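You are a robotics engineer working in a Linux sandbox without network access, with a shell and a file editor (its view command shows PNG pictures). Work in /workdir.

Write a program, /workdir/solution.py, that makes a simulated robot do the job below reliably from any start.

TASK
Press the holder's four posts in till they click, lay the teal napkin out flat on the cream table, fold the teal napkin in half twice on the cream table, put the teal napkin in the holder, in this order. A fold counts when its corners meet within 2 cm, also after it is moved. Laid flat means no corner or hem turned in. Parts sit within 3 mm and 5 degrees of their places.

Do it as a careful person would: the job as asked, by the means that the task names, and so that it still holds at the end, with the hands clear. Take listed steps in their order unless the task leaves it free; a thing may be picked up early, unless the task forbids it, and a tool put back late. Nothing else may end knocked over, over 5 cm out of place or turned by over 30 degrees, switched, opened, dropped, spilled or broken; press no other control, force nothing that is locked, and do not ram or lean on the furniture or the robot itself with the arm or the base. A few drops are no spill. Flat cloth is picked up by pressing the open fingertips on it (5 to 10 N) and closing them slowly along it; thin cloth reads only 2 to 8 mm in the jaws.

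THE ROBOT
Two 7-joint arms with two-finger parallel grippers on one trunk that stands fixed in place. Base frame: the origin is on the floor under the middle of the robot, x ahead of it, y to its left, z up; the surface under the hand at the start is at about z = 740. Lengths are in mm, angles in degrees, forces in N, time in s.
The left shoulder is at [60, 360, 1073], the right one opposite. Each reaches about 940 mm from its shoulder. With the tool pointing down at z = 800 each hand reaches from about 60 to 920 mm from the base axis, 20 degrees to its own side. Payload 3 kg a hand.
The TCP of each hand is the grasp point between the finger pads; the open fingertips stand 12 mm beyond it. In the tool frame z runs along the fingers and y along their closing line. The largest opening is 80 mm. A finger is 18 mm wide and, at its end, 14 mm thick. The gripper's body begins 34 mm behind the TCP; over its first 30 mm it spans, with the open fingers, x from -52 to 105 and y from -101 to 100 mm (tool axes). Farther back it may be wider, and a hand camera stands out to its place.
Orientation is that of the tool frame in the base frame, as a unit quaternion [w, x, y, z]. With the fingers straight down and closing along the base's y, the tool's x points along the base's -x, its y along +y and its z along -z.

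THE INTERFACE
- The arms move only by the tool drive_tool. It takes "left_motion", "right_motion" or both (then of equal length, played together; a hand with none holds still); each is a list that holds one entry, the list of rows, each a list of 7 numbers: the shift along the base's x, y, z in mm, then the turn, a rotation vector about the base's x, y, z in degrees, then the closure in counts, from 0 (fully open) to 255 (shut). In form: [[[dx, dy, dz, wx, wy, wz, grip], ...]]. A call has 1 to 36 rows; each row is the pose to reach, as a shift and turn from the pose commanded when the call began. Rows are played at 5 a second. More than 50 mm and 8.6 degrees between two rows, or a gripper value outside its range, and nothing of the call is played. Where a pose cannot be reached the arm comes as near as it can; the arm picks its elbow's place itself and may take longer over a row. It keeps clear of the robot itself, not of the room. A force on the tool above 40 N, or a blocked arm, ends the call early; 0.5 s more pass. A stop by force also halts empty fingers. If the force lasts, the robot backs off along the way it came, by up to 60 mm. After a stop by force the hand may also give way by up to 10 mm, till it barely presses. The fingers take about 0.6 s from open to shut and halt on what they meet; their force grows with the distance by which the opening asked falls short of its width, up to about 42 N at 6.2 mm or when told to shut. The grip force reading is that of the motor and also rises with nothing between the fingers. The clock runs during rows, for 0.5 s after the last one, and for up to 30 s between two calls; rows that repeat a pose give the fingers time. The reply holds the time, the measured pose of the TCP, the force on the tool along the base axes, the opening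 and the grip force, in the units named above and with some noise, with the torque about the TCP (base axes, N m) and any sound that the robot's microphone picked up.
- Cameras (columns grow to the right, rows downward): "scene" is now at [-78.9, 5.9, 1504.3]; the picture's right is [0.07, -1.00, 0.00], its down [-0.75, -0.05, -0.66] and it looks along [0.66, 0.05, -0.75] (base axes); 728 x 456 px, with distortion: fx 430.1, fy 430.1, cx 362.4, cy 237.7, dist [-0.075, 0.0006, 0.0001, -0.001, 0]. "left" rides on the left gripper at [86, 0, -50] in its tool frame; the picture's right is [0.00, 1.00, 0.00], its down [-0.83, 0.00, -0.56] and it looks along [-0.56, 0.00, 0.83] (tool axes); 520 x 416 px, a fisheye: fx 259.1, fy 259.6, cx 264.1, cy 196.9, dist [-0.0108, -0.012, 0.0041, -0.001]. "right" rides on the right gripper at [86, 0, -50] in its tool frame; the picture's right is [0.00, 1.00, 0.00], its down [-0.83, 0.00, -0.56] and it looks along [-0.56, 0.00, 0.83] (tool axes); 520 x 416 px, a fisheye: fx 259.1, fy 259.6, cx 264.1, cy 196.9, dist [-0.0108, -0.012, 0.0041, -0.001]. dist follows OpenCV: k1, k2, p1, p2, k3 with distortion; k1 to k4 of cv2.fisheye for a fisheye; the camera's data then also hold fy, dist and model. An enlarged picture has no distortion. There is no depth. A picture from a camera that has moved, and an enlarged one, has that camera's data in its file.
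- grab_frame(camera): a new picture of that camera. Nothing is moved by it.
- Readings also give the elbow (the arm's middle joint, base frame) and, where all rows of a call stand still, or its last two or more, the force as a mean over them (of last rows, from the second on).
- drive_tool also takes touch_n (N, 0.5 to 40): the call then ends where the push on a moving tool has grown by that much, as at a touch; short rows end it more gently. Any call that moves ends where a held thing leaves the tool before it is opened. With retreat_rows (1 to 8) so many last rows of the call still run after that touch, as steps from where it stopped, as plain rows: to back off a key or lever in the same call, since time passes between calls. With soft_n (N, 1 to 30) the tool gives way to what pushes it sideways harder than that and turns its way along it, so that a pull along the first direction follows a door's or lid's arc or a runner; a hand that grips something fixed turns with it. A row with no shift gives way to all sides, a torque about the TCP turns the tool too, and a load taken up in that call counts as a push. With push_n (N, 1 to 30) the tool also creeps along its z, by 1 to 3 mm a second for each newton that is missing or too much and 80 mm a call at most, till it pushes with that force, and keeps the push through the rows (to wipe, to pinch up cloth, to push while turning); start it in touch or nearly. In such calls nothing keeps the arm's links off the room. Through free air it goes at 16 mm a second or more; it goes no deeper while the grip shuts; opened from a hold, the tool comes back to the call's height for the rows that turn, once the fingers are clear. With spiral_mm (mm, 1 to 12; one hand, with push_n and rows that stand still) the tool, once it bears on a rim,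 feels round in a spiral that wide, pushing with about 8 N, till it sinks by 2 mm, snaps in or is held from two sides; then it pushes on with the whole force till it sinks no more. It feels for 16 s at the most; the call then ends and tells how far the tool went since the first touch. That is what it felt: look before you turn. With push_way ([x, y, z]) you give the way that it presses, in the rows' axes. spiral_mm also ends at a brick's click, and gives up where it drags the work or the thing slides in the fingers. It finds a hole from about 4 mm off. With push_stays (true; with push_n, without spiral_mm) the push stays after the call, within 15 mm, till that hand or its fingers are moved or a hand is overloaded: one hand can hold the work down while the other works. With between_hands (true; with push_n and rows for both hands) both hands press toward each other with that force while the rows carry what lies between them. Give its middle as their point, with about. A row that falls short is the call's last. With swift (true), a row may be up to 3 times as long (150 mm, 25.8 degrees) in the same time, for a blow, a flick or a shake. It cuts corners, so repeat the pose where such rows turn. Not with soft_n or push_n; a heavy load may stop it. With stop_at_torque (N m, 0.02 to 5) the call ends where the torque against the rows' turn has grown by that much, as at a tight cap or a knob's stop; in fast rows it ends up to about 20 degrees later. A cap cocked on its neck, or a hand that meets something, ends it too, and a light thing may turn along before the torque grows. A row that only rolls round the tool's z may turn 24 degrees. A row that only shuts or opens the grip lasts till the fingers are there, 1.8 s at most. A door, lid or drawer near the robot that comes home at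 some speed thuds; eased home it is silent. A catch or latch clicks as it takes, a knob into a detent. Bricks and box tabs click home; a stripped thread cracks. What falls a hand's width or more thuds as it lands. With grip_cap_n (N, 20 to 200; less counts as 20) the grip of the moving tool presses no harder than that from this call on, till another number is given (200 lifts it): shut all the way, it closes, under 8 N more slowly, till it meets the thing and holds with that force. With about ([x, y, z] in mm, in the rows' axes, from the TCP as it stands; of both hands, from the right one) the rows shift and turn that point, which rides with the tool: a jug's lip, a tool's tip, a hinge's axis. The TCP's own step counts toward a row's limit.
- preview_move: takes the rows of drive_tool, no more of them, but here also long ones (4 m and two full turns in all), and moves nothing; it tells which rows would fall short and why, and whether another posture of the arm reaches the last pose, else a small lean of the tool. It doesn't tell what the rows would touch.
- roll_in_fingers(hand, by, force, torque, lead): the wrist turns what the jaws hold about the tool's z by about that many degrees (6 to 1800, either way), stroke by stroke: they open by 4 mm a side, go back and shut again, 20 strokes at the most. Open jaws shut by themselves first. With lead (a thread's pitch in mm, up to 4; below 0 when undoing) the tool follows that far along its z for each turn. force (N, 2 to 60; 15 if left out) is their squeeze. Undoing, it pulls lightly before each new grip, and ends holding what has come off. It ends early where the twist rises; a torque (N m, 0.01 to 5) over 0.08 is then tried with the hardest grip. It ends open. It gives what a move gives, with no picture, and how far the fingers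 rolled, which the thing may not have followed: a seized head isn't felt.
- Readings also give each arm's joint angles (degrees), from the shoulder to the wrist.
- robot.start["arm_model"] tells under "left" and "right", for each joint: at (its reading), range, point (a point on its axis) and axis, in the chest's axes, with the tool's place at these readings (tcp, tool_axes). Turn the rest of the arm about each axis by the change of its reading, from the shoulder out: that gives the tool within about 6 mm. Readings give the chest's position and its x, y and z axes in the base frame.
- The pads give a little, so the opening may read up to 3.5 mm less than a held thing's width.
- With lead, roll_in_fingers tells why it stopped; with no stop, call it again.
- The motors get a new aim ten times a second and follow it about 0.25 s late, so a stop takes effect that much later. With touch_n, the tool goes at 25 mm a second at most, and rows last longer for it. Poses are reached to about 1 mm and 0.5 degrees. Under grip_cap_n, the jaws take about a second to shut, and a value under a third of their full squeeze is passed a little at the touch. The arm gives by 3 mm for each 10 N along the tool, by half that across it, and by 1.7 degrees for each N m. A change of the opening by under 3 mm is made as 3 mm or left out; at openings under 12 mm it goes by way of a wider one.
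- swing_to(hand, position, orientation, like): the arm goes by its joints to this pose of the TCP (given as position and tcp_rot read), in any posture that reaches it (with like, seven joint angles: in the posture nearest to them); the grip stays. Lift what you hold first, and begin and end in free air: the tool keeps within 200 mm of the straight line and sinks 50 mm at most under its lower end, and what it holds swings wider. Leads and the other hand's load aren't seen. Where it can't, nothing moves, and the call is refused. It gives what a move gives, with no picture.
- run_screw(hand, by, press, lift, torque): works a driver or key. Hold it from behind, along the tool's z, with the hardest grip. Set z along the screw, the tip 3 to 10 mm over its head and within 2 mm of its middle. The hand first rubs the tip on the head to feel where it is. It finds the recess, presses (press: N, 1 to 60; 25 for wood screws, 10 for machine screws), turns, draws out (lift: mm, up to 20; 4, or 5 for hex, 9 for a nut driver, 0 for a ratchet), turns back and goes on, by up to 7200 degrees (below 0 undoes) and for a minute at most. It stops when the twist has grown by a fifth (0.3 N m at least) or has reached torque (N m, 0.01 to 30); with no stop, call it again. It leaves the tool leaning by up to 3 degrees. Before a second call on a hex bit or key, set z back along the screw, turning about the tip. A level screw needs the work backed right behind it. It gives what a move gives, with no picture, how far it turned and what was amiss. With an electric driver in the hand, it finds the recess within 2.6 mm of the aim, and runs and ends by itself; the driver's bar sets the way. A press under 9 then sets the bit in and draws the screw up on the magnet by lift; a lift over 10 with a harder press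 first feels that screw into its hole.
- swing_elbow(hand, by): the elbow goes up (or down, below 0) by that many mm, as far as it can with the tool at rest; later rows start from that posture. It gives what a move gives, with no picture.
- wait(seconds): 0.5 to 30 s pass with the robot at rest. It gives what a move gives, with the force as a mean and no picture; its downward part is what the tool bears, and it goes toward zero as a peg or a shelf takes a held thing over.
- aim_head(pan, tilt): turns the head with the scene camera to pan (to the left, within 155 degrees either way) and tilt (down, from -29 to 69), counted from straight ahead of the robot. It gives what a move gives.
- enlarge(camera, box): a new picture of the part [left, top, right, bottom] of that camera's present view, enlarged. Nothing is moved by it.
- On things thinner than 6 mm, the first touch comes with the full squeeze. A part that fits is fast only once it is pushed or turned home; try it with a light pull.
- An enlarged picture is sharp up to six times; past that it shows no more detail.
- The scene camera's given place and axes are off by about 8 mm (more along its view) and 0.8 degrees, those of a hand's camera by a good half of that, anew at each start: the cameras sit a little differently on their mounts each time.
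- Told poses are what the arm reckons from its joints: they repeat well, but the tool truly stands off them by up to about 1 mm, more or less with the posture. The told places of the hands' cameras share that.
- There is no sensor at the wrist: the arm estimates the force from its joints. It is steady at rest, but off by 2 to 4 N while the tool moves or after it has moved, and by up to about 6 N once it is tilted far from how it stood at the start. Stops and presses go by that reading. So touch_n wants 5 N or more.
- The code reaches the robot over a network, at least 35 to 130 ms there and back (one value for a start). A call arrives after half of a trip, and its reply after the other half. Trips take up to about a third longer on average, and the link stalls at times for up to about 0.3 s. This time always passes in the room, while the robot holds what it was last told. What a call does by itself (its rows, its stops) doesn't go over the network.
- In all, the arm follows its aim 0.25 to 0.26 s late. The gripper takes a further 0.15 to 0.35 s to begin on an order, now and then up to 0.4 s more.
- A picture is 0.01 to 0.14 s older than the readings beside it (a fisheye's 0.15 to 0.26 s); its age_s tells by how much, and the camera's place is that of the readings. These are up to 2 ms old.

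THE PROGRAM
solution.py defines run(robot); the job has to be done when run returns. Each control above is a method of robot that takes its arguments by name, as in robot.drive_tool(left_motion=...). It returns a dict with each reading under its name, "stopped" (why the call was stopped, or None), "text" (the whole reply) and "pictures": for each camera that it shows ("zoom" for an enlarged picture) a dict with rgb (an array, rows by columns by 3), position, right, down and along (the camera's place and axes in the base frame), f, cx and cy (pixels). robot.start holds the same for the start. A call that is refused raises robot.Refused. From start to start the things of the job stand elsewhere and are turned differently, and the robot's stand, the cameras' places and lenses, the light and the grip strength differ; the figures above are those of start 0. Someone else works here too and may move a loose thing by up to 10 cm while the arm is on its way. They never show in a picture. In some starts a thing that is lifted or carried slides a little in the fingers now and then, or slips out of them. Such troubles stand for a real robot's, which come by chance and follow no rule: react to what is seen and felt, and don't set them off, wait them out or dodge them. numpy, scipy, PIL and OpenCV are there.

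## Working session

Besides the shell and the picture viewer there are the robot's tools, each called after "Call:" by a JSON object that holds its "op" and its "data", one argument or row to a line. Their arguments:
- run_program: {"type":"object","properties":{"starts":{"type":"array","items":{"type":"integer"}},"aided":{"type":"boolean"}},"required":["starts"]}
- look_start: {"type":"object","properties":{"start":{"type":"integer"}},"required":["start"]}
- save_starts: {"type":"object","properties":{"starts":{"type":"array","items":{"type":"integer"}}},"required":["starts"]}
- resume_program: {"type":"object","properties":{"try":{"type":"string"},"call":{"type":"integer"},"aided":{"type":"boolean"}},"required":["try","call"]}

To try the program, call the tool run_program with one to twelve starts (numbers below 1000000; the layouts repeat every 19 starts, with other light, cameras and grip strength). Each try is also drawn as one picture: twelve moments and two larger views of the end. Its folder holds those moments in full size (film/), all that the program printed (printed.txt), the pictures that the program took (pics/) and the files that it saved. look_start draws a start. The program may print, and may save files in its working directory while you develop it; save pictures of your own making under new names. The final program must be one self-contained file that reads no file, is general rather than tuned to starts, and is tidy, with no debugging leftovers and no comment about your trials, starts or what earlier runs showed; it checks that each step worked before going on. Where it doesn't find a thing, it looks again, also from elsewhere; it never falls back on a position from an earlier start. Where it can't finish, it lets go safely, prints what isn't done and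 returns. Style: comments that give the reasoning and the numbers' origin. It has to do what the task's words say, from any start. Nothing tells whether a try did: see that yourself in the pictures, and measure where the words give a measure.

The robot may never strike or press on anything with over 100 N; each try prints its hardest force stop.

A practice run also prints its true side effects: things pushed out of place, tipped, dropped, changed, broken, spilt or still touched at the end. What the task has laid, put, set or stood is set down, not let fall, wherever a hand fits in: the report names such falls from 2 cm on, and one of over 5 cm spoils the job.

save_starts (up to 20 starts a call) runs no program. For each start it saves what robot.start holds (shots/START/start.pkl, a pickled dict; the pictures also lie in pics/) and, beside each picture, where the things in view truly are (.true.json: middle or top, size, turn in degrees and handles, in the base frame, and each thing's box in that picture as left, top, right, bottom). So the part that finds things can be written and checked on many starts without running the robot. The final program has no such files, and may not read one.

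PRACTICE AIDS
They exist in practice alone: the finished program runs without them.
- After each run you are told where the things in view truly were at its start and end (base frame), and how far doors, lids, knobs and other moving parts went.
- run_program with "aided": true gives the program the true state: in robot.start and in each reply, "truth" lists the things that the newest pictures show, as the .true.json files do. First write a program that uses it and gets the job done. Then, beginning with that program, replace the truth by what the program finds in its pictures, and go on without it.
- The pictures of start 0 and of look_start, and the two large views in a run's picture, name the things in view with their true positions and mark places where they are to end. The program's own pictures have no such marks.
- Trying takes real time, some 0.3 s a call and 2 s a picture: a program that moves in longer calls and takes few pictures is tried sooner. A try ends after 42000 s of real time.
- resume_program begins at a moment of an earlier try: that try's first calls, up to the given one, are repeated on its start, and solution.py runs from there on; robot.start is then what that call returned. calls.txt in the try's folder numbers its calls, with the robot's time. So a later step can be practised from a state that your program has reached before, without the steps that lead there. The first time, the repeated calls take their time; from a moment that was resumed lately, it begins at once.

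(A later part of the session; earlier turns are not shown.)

```bash
cd /workdir; for s in 110 114 118 121 115 109 113 117; do echo "== $s"; grep "FLAT" -A24 runs/158_start$s/log.txt | grep -E "^  (end|pinch|@held|@hang|@down|lying|#fold_first)" | head -15 | cut -c1-200 | sed 's/array//g; s/yaw.*lean \[[^]]*\]> </ /' ; done
```

```text
== 110
  end left [-4.7  1.1] [(0, -1, -3)]
  end right [-0.5  6.1] [(1, -1, 3)]
  pinch <[439.9 223.9 752.9]  [451.3 -77.1 752. ] yaw 1 lean [0. 0.]> off [1.4 0.1 0.1] [1.7 0.2 0. ] F [ 7.1  5.2  8.1 14.4] w [1.6, 2.2] t 891.1
  @held 258 [1.6, 2.2] [[-4, 11, -25], [-7, -267, -27], [350, -313, -30], [361, 53, -31]]
  @hang 286 [1.6, 2.2] [[-3, 11, -24], [-14, -288, -26], [8, -317, -346], [5, 41, -346]]
  lying left (([-2.9, -9.9]), [(3, 1, -3)])
  lying right (([16., -4.]), [(2, -4, 8)])
  lying left (([ 0.9, -3.2]), [(3, 0, -3)])
  lying right (([-0.6,  3.5]), [(2, -3, 7)])
  lying left (([-0.5, -2.9]), [(3, 1, -3)])
  lying right (([0.4, 3.2]), [(2, -4, 7)])
  @down 259 [1.6, 2.2] [[-3, 16, -14], [-4, -276, -14], [-25, -305, -9], [-15, 55, -8]]
  #fold_first max 377 [[-2, -11, 1], [-376, -20, 2], [-374, 0, 7], [0, 0, 0]]
== 114
  end left [-11.2   1.3] [(0, 0, -3)]
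  end right [-1.7  2.2] [(1, -5, 4)]
  pinch <[420.2 310.9 752.9]  [415.3   6.2 752. ] yaw -3 lean [ 0. -0.]> off [ 1.3  0.3 -0.1] [2.6 0.  0.1] F [29.7  5.   2.2 10.5] w [1.7, 2.2] t 862.1
  @held 270 [1.7, 2.2] [[-8, 12, -22], [-7, -270, -31], [359, -332, -32], [350, 27, -1]]
  @hang 288 [1.5, 2.2] [[-4, 15, -16], [-15, -285, -26], [14, -322, -346], [28, 28, -338]]
  lying left (([ -7.8, -29.7]), [(3, 1, 0)])
  lying right (([ 23.5, -27.9]), [(2, 0, 1)])
  lying left (([-0.1,  0.1]), [(3, 2, 0)])
  lying right (([-1.1,  1.3]), [(2, 1, -2)])
  lying left (([ 0.4, -0.9]), [(3, 1, 0)])
  lying right (([-0.2,  0.6]), [(2, 1, -2)])
  @down 261 [1.5, 2.2] [[-7, 13, -14], [7, -261, -14], [-14, -316, -14], [-16, 56, -13]]
  #fold_first max 377 [[374, -6, 1], [15, -23, 1], [0, 0, 0], [377, -1, 0]]
== 118
  end left [-8.5  3.6] [(0, 0, -4)]
  end right [0.1 1.9] [(3, 2, 0)]
  pinch <[425.  227.2 752.9]  [429.3 -80.5 752.9] yaw -1 lean [-6.   0.1]> off [ 1.2  0.2 -0.1] [1.4 0.1 0.1] F [11.7  6.7  7.9 13.4] w [2.1, 1.8] t 839.3
  @held 264 [2.1, 1.8] [[-4, 8, -28], [359, 15, -32], [363, -325, -32], [-2, -270, -30]]
  @hang 289 [2.1, 1.8] [[-1, 16, -18], [4, 18, -348], [7, -332, -353], [-7, -293, -27]]
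  lying left (([-24.9, -18.5]), [(1, 0, 1)])
  lying right (([-10. , -17.5]), [(2, -1, 0)])
  lying left (([ 0.6, -0.2]), [(1, -1, 1)])
  lying right (([-0.7,  0.1]), [(2, -1, 1)])
  lying left (([-0.4,  0.1]), [(1, 0, 1)])
  lying right (([ 1.5, -2.2]), [(2, -2, 3)])
  @down 260 [2.1, 1.8] [[-2, 17, -14], [-15, 55, -11], [-20, -314, -14], [2, -275, -14]]
  #fold_first max 375 [[375, -13, 1], [375, -1, 2], [0, 0, 0], [1, -21, 1]]
== 121
  end left [-7.5 -3.6] [(3, -2, 0)]
  end right [-5.9 -3.1] [(0, -2, -3)]
  pinch <[421.4 313.6 753.9]  [429.3   8.2 752. ] yaw 1 lean [0. 0.]> off [1.4 0.1 0.1] [1.4 0.2 0.1] F [24.6  5.   3.3 24.6] w [1.6, 1.6] t 758.5
  @held 262 [1.6, 1.6] [[-7, -265, -31], [355, -306, -32], [363, 57, -33], [-5, 6, -29]]
  @hang 289 [1.6, 1.6] [[-18, -293, -23], [22, -301, -353], [28, 57, -345], [4, -4, -30]]
  lying left (([ 6.1, 11. ]), [(2, 0, 1)])
  lying right (([10.5, 16.7]), [(1, 0, 2)])
  lying left (([-0.5, -3. ]), [(2, 1, 0)])
  lying right (([-0.5,  3.1]), [(1, 0, 2)])
  lying left (([ 0.3, -2.7]), [(2, 0, 0)])
  lying right (([-0.2,  2.8]), [(1, 0, 2)])
  @down 263 [1.6, 1.6] [[-5, -278, -16], [-16, -311, -16], [-16, 49, -16], [3, 14, -14]]
  #fold_first max 375 [[8, -4, 1], [0, 0, 0], [375, -2, 0], [367, -26, 1]]
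== 115
  end left [0.1 3.9] [(1, 0, -2)]
  end right [-3.5  2.3] [(2, -1, 0)]
  pinch <[423.7 233.  752.9]  [427.8 -74.5 752. ] yaw 1 lean [0. 0.]> off [ 1.3  0.1 -0.1] [2.1 0.1 0.1] F [ 6.2  7.2  8.1 12.8] w [1.9, 2.0] t 768.8
  @held 264 [1.9, 2.0] [[361, 58, -27], [-3, 8, -27], [-6, -266, -30], [363, -313, -29]]
  @hang 290 [1.9, 2.1] [[54, 25, -344], [2, 3, -29], [-13, -292, -26], [32, -314, -352]]
  lying left (([-10.5,   2.2]), [(0, -2, 1)])
  lying right (([-2.3,  5.4]), [(3, -1, -2)])
  lying left (([-0.1, -0.6]), [(0, -2, 2)])
  lying right (([-0.5,  1.7]), [(3, 0, -2)])
  lying left (([-0.3, -1.7]), [(0, -2, 1)])
  lying right (([0.2, 0. ]), [(3, 0, -1)])
  @down 263 [1.9, 2.0] [[-17, 52, -14], [-1, 15, -13], [-4, -279, -14], [-15, -316, -14]]
  #fold_first max 376 [[0, 0, 0], [-23, -14, 1], [-365, -10, 4], [-376, -5, 0]]
== 109
  #fold_first max 523 [[0, 0, 0], [358, 10, 7], [377, 362, 2], [6, 375, 0]]
  end left [0.2 0.7] [(3, -1, 2)]
  end right [-6.  -2.5] [(0, -1, -1)]
  pinch <[445.4 286.6 752.9]  [440.6 -22.6 752. ] yaw 0 lean [0. 0.]> off [ 1.7  0.1 -0.1] [1.9 0.1 0.1] F [ 8.3  6.3  4.5 13.9] w [1.8, 2.2] t 1097.3
  @held 265 [1.8, 2.2] [[-4, -266, -32], [354, -304, -27], [362, 53, -31], [-4, 4, -29]]
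  @hang 290 [1.8, 2.2] [[-12, -294, -27], [26, -305, -350], [26, 47, -341], [1, 2, -30]]
  lying left None
  lying right (([3. , 2.4]), [(1, 2, 1)])
  lying left (([-34.2,  -6.7]), [(2, 3, 4)])
  lying right (([-0.3, -0. ]), [(1, 3, 1)])
  lying left (([-2.8, -3.4]), [(2, 5, 3)])
== 113
  end left [-11.9  -3.8] [(1, 3, 1)]
  end right [-14.9   5.2] [(0, 7, -3)]
  pinch <[448.2 236.8 752.9]  [427.7 -59.8 752. ] yaw -3 lean [ 0. -0.]> off [1.6 0.2 0.2] [ 1.   0.2 -0.2] F [ 5.2  9.   6.4 15. ] w [2.0, 2.1] t 692.2
  @held 254 [2.0, 2.1] [[-1, -266, -21], [-1, 5, -29], [367, 57, -32], [335, -300, -32]]
  @hang 277 [2.0, 2.1] [[-16, -280, -14], [3, 10, -25], [-9, 42, -347], [8, -307, -351]]
  lying left (([-12.3,  11. ]), [(2, -2, 1)])
  lying right (([-27.5,  13.5]), [(3, 6, 2)])
  lying left (([-2. , -1.5]), [(2, 0, 1)])
  lying right (([0.3, 1.2]), [(3, 6, 2)])
  lying left (([-1., -2.]), [(2, 1, 0)])
  lying right (([ 3.6, -0. ]), [(3, 2, 4)])
  @down 250 [2.0, 2.1] [[-8, -261, -13], [1, 15, -14], [-14, 59, -13], [-11, -304, 1]]
  #fold_first max 379 [[-379, -8, 5], [-8, -5, 1], [0, 0, 0], [-377, -2, 8]]
== 117
  #fold_first max 520 [[-26, 367, 5], [0, 0, 0], [-377, -7, 0], [-373, 362, 0]]
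  end left [5.  5.2] [(3, -1, 3)]
  end right [-2.  5.] [(2, 2, 0)]
  pinch <[449.8 283.2 752.9]  [443.2 -23.  752. ] yaw 0 lean [0. 0.]> off [ 1.6  0.1 -0.2] [1.1 0.1 0.3] F [10.9  5.4  4.4 14. ] w [1.8, 1.8] t 701.2
  @held 262 [1.8, 1.8] [[348, 69, -27], [371, -305, -31], [-2, -264, -30], [-5, 9, -27]]
  @hang 288 [1.8, 1.8] [[34, 51, -338], [11, -313, -356], [-10, -290, -27], [-1, 5, -29]]
  lying left (([-14. ,  -3.5]), [(0, 1, 0)])
  lying right (([ 1.5, -2.4]), [(1, -3, 3)])
  lying left (([-0.7, -0. ]), [(0, 1, 0)])
  lying right (([-0.6,  0.5]), [(1, -2, 3)])
  lying left (([-0.8, -0.3]), [(0, 2, 0)])
```

```bash
cd /workdir; cat src/e_shape.py; python3 /tmp/fc.py '158*'
```

```text
# ---- Making out the napkin ----

NAPKIN = 372.0      # its side; pale lines part it into four by four cells
CELL = 84.0         # the teal of a cell
LINE = 9.0          # the pale line on two sides of each cell; so two hems have a pale border and two have none


class Tip:
    """A point of the outline: its place, the way out from it, its opening angle, and how far round it lies."""

    def __init__(self, place, out, opening, along):
        self.place, self.out, self.opening, self.along = place, out, opening, along
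        self.true = False   # whether it is one of the napkin's own corners
    def __repr__(self): return f"{'C' if self.true else 't'}{self.place.astype(int)}"  # DEV


def teal_in(view, cream, grid):
    """Which points of a grid the view shows as teal: over about half of the napkin's own tint."""
    tint = view.sample(grid, tints(view, cream))[..., 0] * seen(view, grid)
    return tint < (min(-0.15, 0.45 * np.median(tint[tint < -0.15])) if np.any(tint < -0.15) else -0.15)


class Outline:
    """The napkin as one view shows it, taken to lie at one height."""

    def __init__(self, view, cream, table, level=TABLE_Z + 2):
        chart = self.chart = Chart(table, np.array([360.0, 510.0]), 1.5)
        self.view, self.cream, self.level = view, cream, level
        self.teal = teal_in(view, cream, chart.grid(level)) & chart.mask(placed(rectangle(*TABLE_SIZE), table))
        # Closing by 14 mm bridges the pale lines.
        size = 2 * round(7 / chart.step) + 1
        whole = cv2.morphologyEx(self.teal.astype(np.uint8), cv2.MORPH_CLOSE,
                                 cv2.getStructuringElement(cv2.MORPH_ELLIPSE, (size, size)))
        contours = cv2.findContours(whole, cv2.RETR_EXTERNAL, cv2.CHAIN_APPROX_NONE)[0]
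        contour = max(contours, key=cv2.contourArea, default=np.zeros((1, 1, 2), np.int32))
        self.area = cv2.contourArea(contour) * chart.step ** 2
        self.found = self.area > CELL ** 2
        if self.found:
            points = ndimage.gaussian_filter1d(chart.places(contour[:, 0]), 1.0, axis=0, mode="wrap")
            way = np.r_[0, np.cumsum(np.linalg.norm(np.roll(points, -1, 0) - points, axis=1))]
            marks = np.arange(0, way[-1], 2.0)
            self.points = np.transpose([np.interp(marks, way[:-1], column, period=way[-1]) for column in points.T])
            self.mask, self.girth = chart.mask(self.points), way[-1]
            self.middle = chart.places(np.argwhere(self.mask).mean(0)[::-1])
            self.tips = self.find_tips()
            self.mark_corners()
            middle, sides, angle = cv2.minAreaRect(self.points.astype(np.float32))
            self.box = np.array([*middle, wrap(angle + 90 * (sides[0] < sides[1]), 180)])    # along its length
            self.length, self.width = max(sides), min(sides)
            self.fill = self.area / np.prod(sides)

    def find_tips(self):
        """The outline's points, judged over 40 mm to each side."""
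        back, ahead = np.roll(self.points, 20, 0) - self.points, np.roll(self.points, -20, 0) - self.points
        back, ahead = (v / np.linalg.norm(v, axis=1, keepdims=True) for v in (back, ahead))
        turn = np.degrees(np.arctan2(ahead[:, 0] * back[:, 1] - ahead[:, 1] * back[:, 0], np.sum(ahead * back, 1)))
        opening = (turn * np.sign(cv2.contourArea(self.points.astype(np.float32), True))) % 360
        sharp = (opening == ndimage.minimum_filter1d(opening, 25, mode="wrap")) & (opening < 150)
        return [Tip(self.points[i], unit(-back[i] - ahead[i]), opening[i], 2.0 * i) for i in np.flatnonzero(sharp)]

    def mark_corners(self):
        """A true corner is the tip of a whole cell; a fold cuts its cells short."""
        labels = ndimage.label(ndimage.binary_erosion(self.teal & self.mask))[0]
        # Each patch as a share of a cell; the erosion takes 0.07 off it.
        shares = np.r_[0, np.bincount(labels.ravel())[1:]] * (self.chart.step / CELL) ** 2
        self.shares, self.cells = ndimage.maximum_filter((shares * (shares < 1.15))[labels], 9), -np.sort(-np.r_[shares, np.zeros(16)])
        for label in np.flatnonzero((shares > 0.55) & (shares < 1.25)):
            cell = self.chart.places(np.argwhere(labels == label)[:, ::-1]).astype(np.float32)
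            box = cv2.minAreaRect(cell)
            fill = len(cell) * self.chart.step ** 2 / np.prod(box[1])
            if fill < 0.72 or min(box[1]) < 0.7 * CELL or max(box[1]) > 1.2 * CELL:
                continue
            for tip in self.tips:
                for vertex in cv2.boxPoints(box):
                    out = unit(vertex - box[0])
                    if dist(vertex, tip.place) < 17 and tip.opening < 120 and out @ tip.out > 0.9:
                        tip.true, tip.out = True, out

    def wholeness(self, a, b):
        """The least share of a cell along the side from a to b: about 0.9 where that is a hem lying flat."""
        inward = unit(left_of(b - a))
        places = np.linspace(a, b, 9)[1::2] + 45 * np.sign(inward @ (self.middle - a)) * inward
        return ndimage.map_coordinates(self.shares, self.chart.cells(places).T[::-1], order=0).min()

    def quarter_share(self, place, out):
        """The least share of a cell among the four at a corner."""
        places = placed(list(itertools.product((-45, -130), repeat=2)), (*place, angle_of(out) - 45))
        return ndimage.map_coordinates(self.shares, self.chart.cells(places).T[::-1], order=0).min()

    def corners(self):
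        """The tips that lie outermost along its box's diagonals, each with that diagonal: near right, far right and so on."""
        ways = [heading(wrap(self.box[2], 90) + turn) for turn in (-135, -45, 45, 135)]
        return [(max(self.tips, key=lambda tip: tip.place @ out), out) for out in ways]

    def depth(self, place):
        """How far inside the outline a place lies."""
        return cv2.pointPolygonTest(self.points.astype(np.float32), (float(place[0]), float(place[1])), True)

    def side(self, angle):
        """The way out from the box's side that faces nearest to that angle, and how far out that side lies."""
        turn = 90 * round((angle - self.box[2]) / 90)
        return heading(self.box[2] + turn), (self.width if turn % 180 else self.length) / 2

    def shift_to(self, view, cream, place):
        """How far a closer view puts the cloth round that place from here, and how well the two then agree."""
        patch, wide = Chart(place, 90.0, 1.5), Chart(place, 111.0, 1.5)
        grid = patch.grid(self.level)
        close = (teal_in(view, cream, grid) - 0.5) * seen(view, grid)
        cells = self.chart.cells(wide.grid(0)).astype(np.float32)
        own = cv2.remap(self.teal.astype(np.float32), cells[..., 0], cells[..., 1], cv2.INTER_LINEAR) - 0.5
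        _, best, _, cell = cv2.minMaxLoc(cv2.matchTemplate(own, close.astype(np.float32), cv2.TM_CCORR))
        return patch.origin - wide.places(cell), best / max(np.sum(close ** 2), 1.0)


def cloth_in(view, cream, grid):
    """Which points of a grid, in steps of 0.5 mm, show the napkin with its pale border."""
    teal = teal_in(view, cream, grid)
    tint, gap = view.sample(grid, tints(view, cream))[..., 0], ndimage.distance_transform_edt(~teal) * 0.5
    table = ((gap > 14) & (gap < 26) & seen(view, grid)).astype(np.float32)
    # The border is bluer than the table beside it by 0.06 and more; in a shadow both are redder.
    beside = cv2.GaussianBlur(tint * table, (0, 0), 24) / np.maximum(cv2.GaussianBlur(table, (0, 0), 24), 1e-3)
    return ndimage.binary_opening(teal | (tint < beside - 0.04) & (gap < 12) & seen(view, grid), iterations=3)


def level_grid(origin, ahead, across, rows, columns):
    """Points on a lying cloth, in steps of 0.5 mm over those two ranges."""
    grid = origin + np.arange(*rows, 0.5)[:, None, None] * ahead + np.arange(*columns, 0.5)[:, None] * across
    return np.dstack([grid, np.full(grid.shape[:2], TABLE_Z + 2)])


def find_tip(view, cream, place, out):
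    """The cloth's outermost point near a place, and its width 14 mm behind that; or None."""
    grid = level_grid(place, out, left_of(out), (-70, 70), (-70, 70))
    cloth = cloth_in(view, cream, grid)
    end = max(np.flatnonzero(cloth.sum(1) > 2), default=0)
    if not 28 <= end < len(cloth) - 1 or not cloth[end - 6].any():
        return None
    return grid[end - 6][cloth[end - 6]].mean(0)[:2] + 3 * out, cloth[end - 28].sum() * 0.5


def edge_points(cloth, visible, lines):
    """(line, first point with cloth) for those lines of a grid on which bare table is seen before it."""
    lines = lines[lines < len(cloth)]
    first = cloth[lines].argmax(1)
    return np.c_[lines, first][(first > 20) & visible[lines, first - 20]]


def find_edge(view, cream, guess, inward):
    """How far inward of a guess the cloth's edge lies; or None."""
    grid = level_grid(guess, left_of(inward), inward, (-35, 35), (-45, 45))
    points = edge_points(cloth_in(view, cream, grid), seen(view, grid), np.arange(0, len(grid), 4))
    return np.median(points[:, 1]) / 2 - 45 if len(points) > 12 else None


def find_corner(view, cream, guess, ahead, across, reach, length=110.0):
    """Where a hem meets a side within `reach` of a guess, and the way that hem runs; or None.

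    The cloth lies `ahead` of the hem and `across` from the side. So much of the hem's length is used.
    """
    grid = level_grid(guess, ahead, across, (-reach - 25, reach + 70), (-reach - 25, reach + length))
    cloth, visible = cloth_in(view, cream, grid), seen(view, grid)
    hem = edge_points(cloth.T, visible.T, int(2 * (2 * reach + 25)) + np.arange(0, 120, 4))
    if len(hem) < 8:
        return None
    side = edge_points(cloth, visible, int(np.median(hem[:, 1])) + np.arange(24, 100, 4))
    if len(side) < 8:
        return None
    column = np.median(side[:, 1])
    hem = edge_points(cloth.T, visible.T, int(column) + np.arange(20, int(2 * length), 4))
    if len(hem) < 20:
        return None
    slope = stats.theilslopes(hem[:, 1], hem[:, 0])[0]
    row = np.median(hem[:, 1] - slope * (hem[:, 0] - column))
    column += slope * (np.median(side[:, 0]) - row)
    return grid[0, 0, :2] + (row * ahead + column * across) / 2, unit(across + slope * ahead)
```

View /workdir/v/a.png

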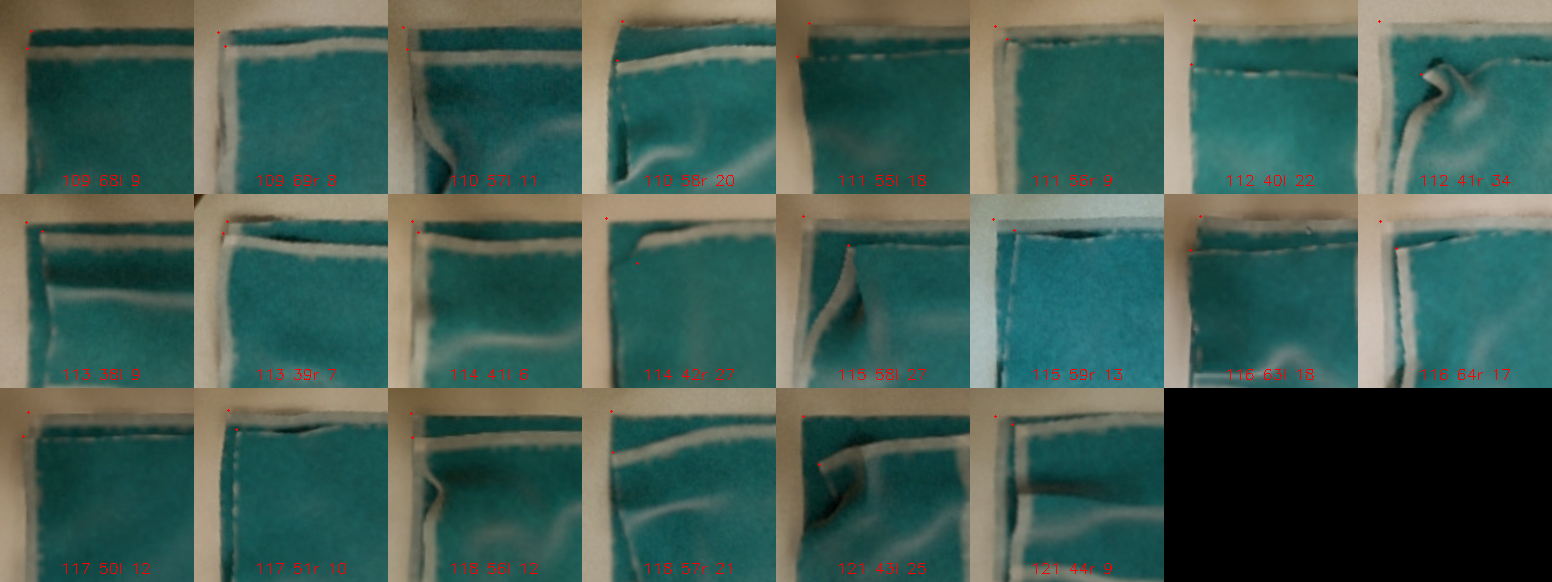

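```bash
cd /workdir; cat /tmp/dn.py; python3 /tmp/dn.py 158 | cut -c1-170; python3 /tmp/dn.py 157 | cut -c1-170 | head -70
```

```text
import sys,glob,re,ast,numpy as np
for r in sorted(glob.glob(f'/workdir/runs/{sys.argv[1]}_*'),key=lambda s:int(s.split('start')[1])):
    order=None; out=''
    for l in open(r+'/log.txt'):
        arr=lambda: np.array(ast.literal_eval(l[l.index('[['):].strip()))
        if '  middle [[' in l:
            C=arr(); i=np.argsort(C[:,0]); rear=sorted(i[:2],key=lambda k:C[k,1]); front=sorted(i[2:],key=lambda k:-C[k,1]); order=rear+front
            out+='\n'+r.split('start')[1]+' mid '+' '.join('%d,%d'%tuple(c) for c in C[order])
        elif re.search(r'@(down\S*|loose|tight|hang) 1[56]\d',l) :
            C=arr()[order or slice(None)]; t=l.split()[0][1:].replace('down_','')
            out+='\n    %-6s'%t+' s '+' '.join('%4d'%c for c in C[:,0])+'  y '+' '.join('%3d'%c for c in C[:,1])+'  z '+' '.join('%4d'%c for c in C[:,2])+'  max %d'%max(np.linalg.norm(a-b) for a in C for b in C)
    print(out,end='')

109 mid -179,-12 -182,-5 191,-6 193,-14
    down   s -168 -176 -173 -167  y   0   1   8  -4  z  -20  -21  -21  -22  max 13
    loose  s -162 -170 -167 -162  y   0   2   8  -4  z  -20  -21  -21  -22  max 13
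    tight  s -162 -168 -167 -162  y   5   7  12   0  z  -21  -22  -23  -23  max 13
    H10    s -160 -167 -164 -167  y   7   8  16  -2  z  -22  -23  -23  -24  max 18
    H10    s -161 -168 -167 -167  y   5   7  17  -2  z  -21  -22  -23  -23  max 19
    hang   s  -20  -17  -15  -15  y  -2   0  12 -14  z -172 -179 -180 -181  max 26
    down   s -163 -168 -165 -167  y   5   7  18  -3  z  -21  -22  -23  -23  max 21
110 mid -179,-21 -177,-1 197,-1 195,-12
113 mid -185,-11 -183,-5 194,-3 186,-8
    down   s -159 -171 -171 -167  y   7   8  15   1  z  -15  -13  -22  -22  max 16
    loose  s -156 -167 -166 -162  y   8   9  16   2  z  -14  -13  -22  -22  max 15
    tight  s -153 -163 -162 -159  y  14  16  22   8  z  -17  -15  -24  -24  max 14
    H10    s -155 -164 -162 -164  y  13  14  23   5  z  -18  -16  -25  -25  max 18
    H10    s -154 -164 -163 -163  y  14  15  24   6  z  -16  -16  -24  -24  max 18
    hang   s  -26  -27    0  -14  y   7   5  11  -8  z -168 -179 -180 -182  max 28
    down   s -152 -163 -162 -162  y  17  18  25   6  z  -18  -15  -25  -25  max 19
115 mid -173,-11 -184,-6 192,-1 169,-15
116 mid -181,-13 -189,0 185,-1 189,-18
117 mid -177,-11 -181,-1 193,0 195,-12
    down   s -155 -175 -174 -172  y  15   9  12  -1  z  -18  -15  -21  -22  max 23
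    loose  s -149 -169 -168 -166  y  15  10  13   0  z  -18  -15  -21  -22  max 23
    tight  s -148 -171 -172 -170  y  16   9  11  -1  z  -17  -15  -20  -22  max 28
    H10    s -147 -173 -175 -177  y  19   5  11  -8  z  -21  -16  -22  -23  max 40
    H10    s -147 -174 -175 -177  y  19   4  12  -7  z  -20  -15  -21  -22  max 39
    hang   s  -19  -26  -15  -11  y  17   6  12  -7  z -155 -182 -184 -186  max 40
    down   s -149 -174 -175 -176  y  21   6  14  -5  z  -20  -15  -21  -22  max 37
118 mid -180,-22 -181,-2 194,-2 194,-14
    down   s -165 -176 -172 -161  y -21  -2  23  22  z  -18  -20  -22  -22  max 44
    loose  s -159 -170 -166 -155  y -20  -1  24  23  z  -18  -18  -22  -22  max 44
    tight  s -162 -171 -167 -157  y -16   2  27  26  z  -18  -20  -22  -22  max 43
    H10    s -158 -170 -166 -161  y -16  -4  25  25  z  -21  -21  -24  -24  max 41
    H10    s -156 -171 -165 -160  y -16  -5  26  25  z  -21  -21  -23  -24  max 43
    hang   s  -25  -29  -24   -8  y -19  -7  27  18  z -168 -185 -180 -180  max 47
    down   s -158 -172 -166 -161  y -19  -7  25  23  z  -21  -21  -24  -24  max 44

96 mid -180,-8 -185,0 191,2 191,-11
96 mid -183,-7 -186,3 189,-4 192,-26
    down   s -165 -171 -164 -158  y   6  15  -3   1  z  -19  -21  -21  -21  max 19
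    loose  s -163 -168 -160 -155  y   4  14  -5  -1  z  -14  -16  -16  -16  max 20
    tight  s -167 -172 -165 -158  y   5  14  -4   0  z  -15  -17  -17  -17  max 19
    H7     s -167 -174 -174 -158  y  -1   7   1  14  z  -22  -24  -24  -23  max 20
    H8     s -169 -173 -172 -151  y   1   9   5  16  z  -22  -24  -24  -20  max 24
    H9     s -165 -172 -173 -154  y   2  10   7  12  z  -23  -25  -25  -25  max 19
    hang   s  -24  -24  -21  -18  y  -4   7  10   1  z -170 -180 -180 -168  max 17
    down   s -166 -173 -173 -155  y   2   8  -5   9  z  -22  -24  -24  -24  max 22
97 mid -180,-9 -181,-1 194,-5 193,-11
    down   s -164 -170 -167 -159  y   7   8  15   7  z  -15  -14  -22  -22  max 13
    loose  s -158 -165 -160 -152  y   9  11  18  11  z  -11  -10  -17  -17  max 14
    tight  s -150 -155 -156 -148  y  17  18  24  16  z  -13  -12  -19  -19  max 11
    H7     s -151 -157 -158 -156  y  20  20  24   5  z  -17  -17  -24  -24  max 19
    H8     s -147 -154 -153 -142  y  18  18  23 -16  z  -22  -21  -24  -24  max 40
    H9     s -146 -156 -156 -138  y  17  16  20 -13  z  -24  -22  -25  -21  max 37
    hang   s  -30  -33  -15  -14  y  19  16  24   1  z -155 -163 -169 -160  max 24
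    down   s -142 -144 -158 -145  y  14  -2  25   8  z  -17  -13  -24  -24  max 32
98 mid -182,-12 -185,1 189,-3 191,-10
    down   s -162 -167 -169 -159  y   8  14   5   8  z  -10  -21  -21  -21  max 13
    loose  s -156 -162 -163 -139  y   9  17   9  15  z  -15  -17  -17  -17  max 24
    tight  s -161 -167 -168 -144  y  11  19  11  17  z  -15  -17  -17  -17  max 24
    H7     s -158 -166 -153 -156  y  12  15  -8 -15  z  -11  -24  -24  -24  max 31
    H8     s -162 -169 -166 -159  y  10  17  16   9  z  -19  -24  -24  -24  max 12
    H9     s -160 -167 -166 -159  y   9  18  15   9  z  -20  -24  -24  -24  max 12
    hang   s  -21  -13   -4  -10  y   1   2   4  -2  z -172 -183 -177 -176  max 17
    down   s -162 -170 -151 -150  y   9  11  -1   6  z   -9  -20  -23  -23  max 22
99 mid -180,-17 -186,-3 190,1 193,-5
    down   s -171 -174 -174 -164  y  -4  12   8  11  z  -18  -19  -21  -21  max 16
    loose  s -166 -169 -169 -159  y  -6  10   5   9  z  -14  -15  -17  -17  max 16
    tight  s -171 -174 -174 -164  y  -4  12   7  10  z  -14  -15  -17  -17  max 16
    H7     s -168 -173 -158 -163  y  -2  15  -7 -17  z  -20  -24  -24  -24  max 33
    H8     s -169 -173 -173 -168  y  -3  16  12   5  z  -21  -22  -24  -24  max 19
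    H9     s -167 -170 -169 -167  y   0  17  16   9  z  -22  -22  -25  -25  max 17
    hang   s  -23  -23    1   -2  y  -2  10   1  -2  z -171 -181 -181 -182  max 26
    down   s -169 -176 -176 -165  y  -1   9   3   0  z  -20  -24  -25  -25  max 14
100 mid -182,-13 -186,-3 189,-4 191,-17
    down   s -171 -174 -170 -164  y -33 -22 -13 -12  z  -12  -18  -16  -22  max 24
    loose  s -166 -168 -165 -159  y -36 -26 -17 -17  z   -6  -12   -9  -16  max 22
    tight  s -166 -170 -168 -164  y -35 -26 -18 -18  z   -7  -12  -10  -17  max 19
    H7     s -163 -169 -168 -163  y -18  -8  -7  -3  z  -13  -19  -20  -24  max 18
    H8     s -164 -170 -168 -163  y -22  -9  -8  -5  z  -14  -18  -19  -24  max 19
    H9     s -163 -169 -166 -162  y -22  -8  -6  -4  z  -14  -18  -18  -24  max 20
    hang   s  -40  -39  -21  -11  y -28 -20 -16 -13  z -166 -173 -177 -179  max 35
    down   s -168 -174 -157 -152  y -33 -24 -21 -18  z   -8  -10  -12  -24  max 27
101 mid -187,-9 -192,-1 184,1 187,-19
    down   s -168 -174 -173 -161  y   3   9  10   9  z  -16  -21  -21  -21  max 13
    loose  s -164 -170 -169 -157  y   3   9  10   8  z  -12  -16  -16  -16  max 13
    tight  s -168 -175 -174 -162  y   3  10  11  10  z  -12  -16  -16  -16  max 13
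    H7     s -170 -177 -177 -161  y   3   9   5  18  z  -17  -22  -23  -22  max 20
    H8     s -170 -177 -176 -166  y   1   9   8  13  z  -20  -23  -24  -24  max 13
    H9     s -168 -173 -172 -168  y   4  13  14  10  z  -17  -23  -24  -24  max 12
    hang   s  -22  -18   -8  -14  y  -1   7   5  -7  z -173 -185 -185 -183  max 19
    down   s -174 -169 -176 -157  y  -6  19   5   3  z  -17  -24  -24  -24  max 26
102 mid -176,-13 -183,-6 191,0 193,-12
    down   s -168 -172 -171 -160  y   8   3  10  10  z  -18  -21  -22  -22  max 13
    loose  s -164 -168 -167 -155  y   7   2   9   9  z  -14  -16  -18  -18  max 14
    tight  s -169 -173 -173 -161  y   7   2  10   9  z  -14  -16  -18  -18  max 14
    H7     s -170 -170 -172 -167  y   7   6  11   9  z  -20  -22  -23  -24  max 5
    H8     s -172 -173 -172 -167  y   1  -1   3  -1  z  -19  -22  -24  -24  max 7
    H9     s -165 -165 -166 -165  y  10  10  13   9  z  -21  -23  -25  -25  max 5
    hang   s  -26  -14   -7   -7  y  -1  -1  -4  -9  z -172 -177 -182 -183  max 23
    down   s -160 -161 -165 -133  y   7   8 -29   8  z  -20  -24  -24  -24  max 48
103 mid -182,-10 -188,-3 191,1 190,-11
    down   s -165 -174 -167 -159  y   6   9  14   6  z  -19  -21  -21  -21  max 15
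    loose  s -160 -169 -162 -149  y   6   8  13   7  z  -14  -16  -16  -16  max 20
    tight  s -154 -172 -166 -154  y  16  10  14   9  z  -15  -17  -17  -17  max 19
    H7     s -157 -175 -174 -154  y  14   6  13   8  z  -22  -23  -24  -24  max 21
```

```bash
cd /workdir; python3 /tmp/v3.py 4 158_start109:stack_top_zoom 158_start113:stack_top_zoom 158_start117:stack_top_zoom 158_start118:stack_top_zoom 158_start109:stack_left_zoom 158_start113:stack_left_zoom 158_start117:stack_left_zoom 158_start118:stack_left_zoom 158_start109:loaded 158_start113:loaded 158_start117:loaded 158_start118:loaded; grep -n "def enlarge" -A16 src/a_core.py; python3 - <<'E'
import sys; sys.path.insert(0,'/tmp')
from ld import load
for d in load('158_start109'):
    if d['tag'] in('stack_top_zoom','loaded','fold_first','fold_second'): print(d['tag'],d['picture']['rgb'].shape,d['picture']['f'],d['picture']['position'])
E
```

```text
369:    def enlarge(self, view, points):
370-        """The part of the head's present view that holds these points, enlarged."""
371-        pixels = view.project(points)
372-        box = np.r_[np.maximum(pixels.min(0), 0), np.minimum(pixels.max(0), view.size - 1)]
373-        reply = self.note(self.robot.enlarge(camera="scene", box=[int(v) for v in box]))
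374-        return View(reply["pictures"]["zoom"], self.mount["scene"])
375-# DEV<
376-
377-
378-def devtruth(rig, name):
379-    t = rig.now.get("truth") or []
380-    t = t["things"] if isinstance(t, dict) else t
381-    return [(x.get("centre"), x.get("tilt"), x.get("yaw")) if "own_corners" not in x else (np.array(x["own_corners"]).astype(int).tolist(), x["lies_open"], x["top_z"]) for x in t if x["name"] == name]
382-# DEV>
fold_first (453, 728, 3) 1113.6 [ -75.3   12.5 1511.1]
fold_first (453, 728, 3) 1057.9 [ -75.2   12.5 1511.1]
fold_second (453, 728, 3) 1695.3 [ -75.3   12.5 1511.1]
loaded (453, 728, 3) 1333.2 [ -75.3   12.5 1511.1]
stack_top_zoom (520, 520, 3) 587.0 [ 385.7 -209.8  949.2]
```

View /workdir/v/a.png

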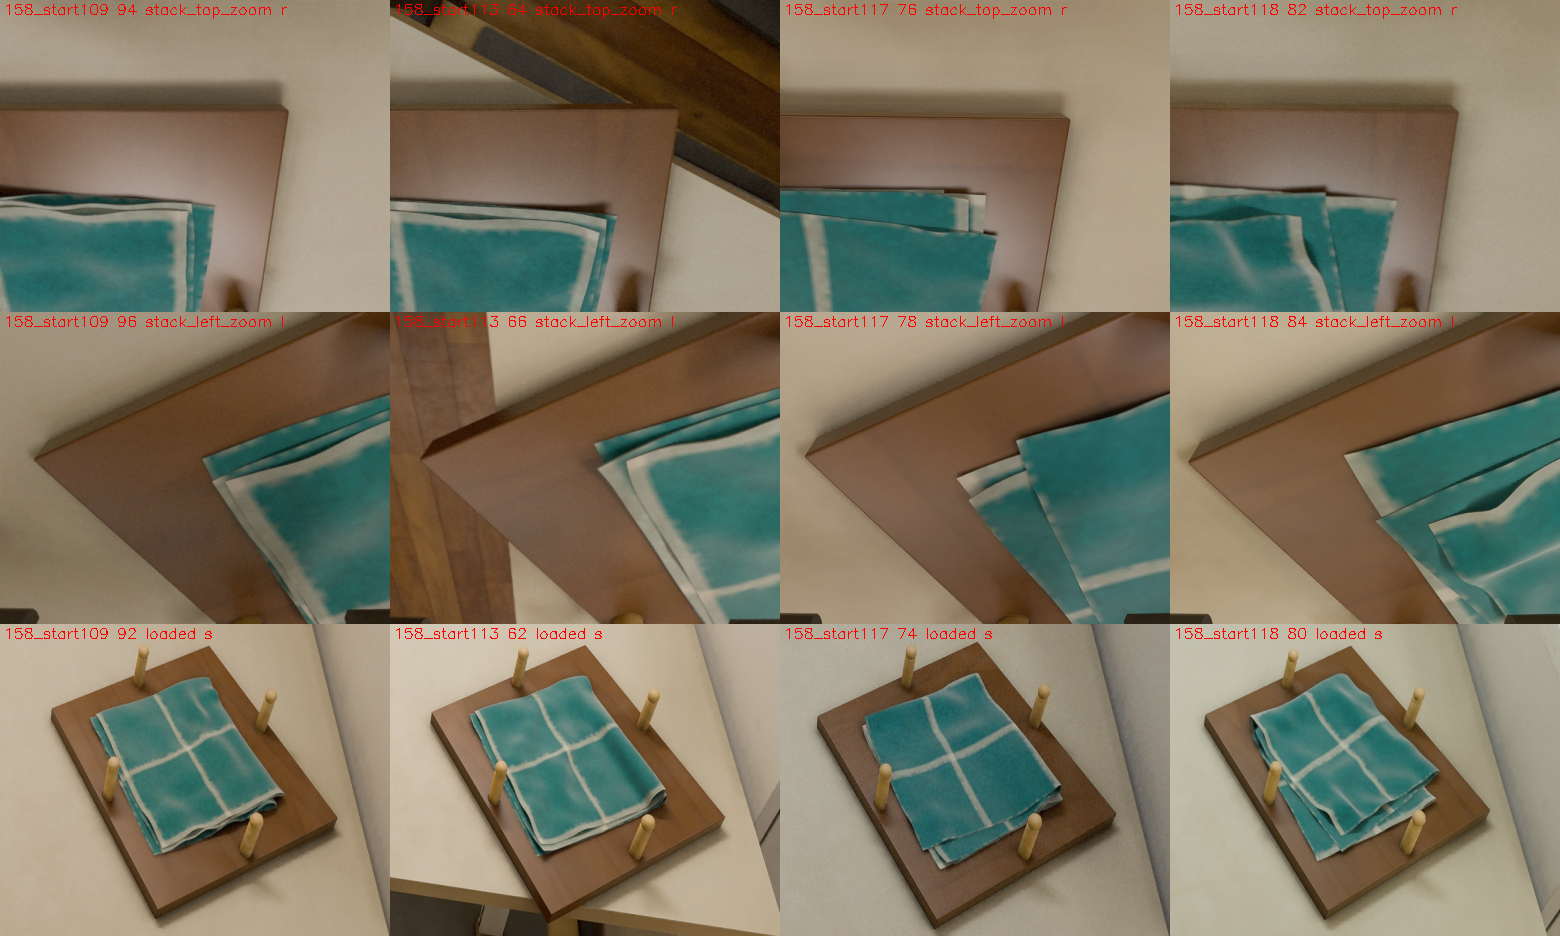

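```bash
cd /workdir; cat /tmp/flow.py; python3 /tmp/flow.py 157 | cut -c1-420; python3 /tmp/flow.py 158 | cut -c1-420; python3 /tmp/flow.py 156 | cut -c1-420
```

```text
import sys,glob,re
for r in sorted(glob.glob(f'/workdir/runs/{sys.argv[1]}_*'),key=lambda r:int(r.split('start')[1])):
    out=[]
    for l in open(r+'/log.txt'):
        l=l.rstrip()
        if l.startswith('posts done'): out.append('P%d'%float(l.split()[-1]))
        elif l.startswith(' move'): out.append({'tip':'1','tips':'2','hem':'H'}[l.split()[1]]+('+' if l.split()[2]=='1' else ''))
        elif l.startswith(' scrape'): out.append('sc')
        elif l.startswith(' turn'): out.append('tu')
        elif l.startswith('  no glide'): out.append('NOGLIDE')
        elif l.startswith('  lost'): out.append('LOST')
        elif l.startswith('  no '): out.append(l.split()[1].upper()+'?')
        elif 'stop:' in l and ('above' in l or 'blocked' in l or 'over 40' in l): out.append('!')
        elif l.startswith('SEE'): t=l.split()[-1]
        elif l.startswith('FLAT'): out.append('FLAT'+t)
        elif l.startswith('  #fold_first'):
            import numpy as np
            C=np.array(eval(l[l.index('[['):])); D=np.linalg.norm(C[:,None]-C,axis=2)+999*np.eye(4); out.append('F1=%d'%D.min(1).max())
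        elif l.startswith('  #fold_second'): out.append('F2='+l.split()[2])
        elif l.startswith('  #loaded'): out.append('L='+l.split()[2])
        elif l.startswith('  #'): out.append(l.split()[0][1:]+'='+l.split()[2])
        elif l.startswith(' misfit'): out.append('(m%s)'%l.split()[1])
    print(r.split('start')[1],' '.join(out),'t',t)
96 P251 1 H+ 2 H+ tu sc FLAT603 F1=14 (m4) 2+ 2 2+ 2 2+ sc H FLAT1228 F1=23 (m11) F2=21 L=23 t 1448
97 P226 1 2 H+ tu tu sc H tu sc FLAT727 F1=8 (m8) F2=15 L=33 1 2 H+ tu sc tu sc tu tu sc H+ sc t 1448
98 P215 1 2 2+ H FLAT540 F1=12 (m11) F2=25 L=24 1 2+ 2 2+ STROKE? sc tu sc H tu sc H tu sc t 1475
99 P247 1 2 2+ 2 2+ 2+ 2 2+ STROKE? sc H tu sc tu sc H FLAT1116 F1=15 (m9) F2=17 L=15 1 2+ 2+ t 1487
100 P256 1 2+ 2 tu sc H tu sc tu sc tu tu sc H tu sc H FLAT1126 F1=369 (m367) F1=14 (m9) F2=23 L=27 1 2 t 1485
101 P335 1 2 2+ 2 2+ 2 2+ 2 tu sc H tu sc FLAT1124 F1=20 (m9) F2=13 L=26 1 2 t 1464
102 P216 2 2+ H STROKE? tu sc FLAT554 F1=12 (m10) F2=15 L=49 1 1 1 2 2+ H sc tu NOGLIDE H+ STROKE? sc tu NOGLIDE H+ sc tu NOGLIDE H+ sc t 1452
103 P326 1 2 2+ H H 2+ STROKE? sc H sc tu sc H FLAT1039 F1=12 (m9) F2=20 L=42 1 1 2+ 2 t 1479
104 P270 1 2 2+ H tu sc FLAT625 F1=13 (m13) F2=23 L=71 1 1 2+ H+ 2 tu sc H tu sc FLAT1350 F1=17 (m9) F2=17 t 1490
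105 P245 1 2 2+ 2 2+ 2+ 2 tu tu sc H FLAT867 F1=9 (m10) F2=13 L=14 1 1 2 2+ 2 2+ ! ! H ! H ! H ! 2 ! 2+ ! H ! 2+ t 1488
106 P423 1 2 2+ 2+ 2 2+ 2 2+ H+ H+ 2+ 2+ 2 2+ 2 2+ sc H tu t 1456
107 P220 1 2 2+ sc tu sc H FLAT693 F1=12 (m13) F2=16 L=20 1 2 2+ 2 2+ sc tu sc 2+ H t 1450
108 P494 1 2 2+ 2+ 2+ 2 tu sc H sc tu sc H sc tu sc t 1376
109 P322 2 2 2+ 2 H 2 2+ H sc H sc FLAT1051 EDGE? F1=371 (m372) F1=8 (m9) F2=13 L=21 1 t 1357
110 P252 2 1 1 2+ 2 2 2 2+ H H+ FLAT875 F1=20 (m6) 2+ H+ H H sc H t 1371
111 P717 1 2+ 2 2+ 2 tu sc H tu sc FLAT1337 F1=17 (m6) t 1398
112 P439 1 2 2+ 2 H+ sc FLAT814 F1=34 (m14) MIDDLE? MIDDLE? MIDDLE? 2+ 2+ 2 tu sc tu sc 2 tu t 1376
113 P363 1 1 2 H+ tu sc FLAT676 F1=9 (m17) F2=15 L=18 1 2 2+ 2 2+ sc H tu sc t 1399
114 P469 2+ 2 H+ sc tu sc FLAT841 F1=27 (m11) MIDDLE? MIDDLE? MIDDLE? H+ 2+ 2 tu tu sc tu sc H tu sc t 1390
115 P250 1 2 2+ 2 H+ tu tu sc H FLAT752 F1=26 (m13) H+ 2 tu sc H tu sc tu sc H t 1350
116 P611 1 2+ H+ H+ H 2+ sc H sc tu sc FLAT1299 F1=18 (m8) t 1390
117 P240 1 2 2+ sc H tu sc FLAT663 EDGE? F1=369 (m362) F1=12 (m9) F2=23 L=38 1 2+ 2 2+ sc H sc tu sc t 1366
118 P320 1 2 2+ 2 tu sc H+ H FLAT823 F1=21 (m12) F2=45 L=45 1 1 2 2 2 H+ 2+ t 1387
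121 P312 2 2 2+ 2 2+ H FLAT740 F1=25 (m8) MIDDLE? MIDDLE? MIDDLE? H+ 2 2+ H+ 2 2+ sc tu sc H t 1376
60 L=196 t 811
```

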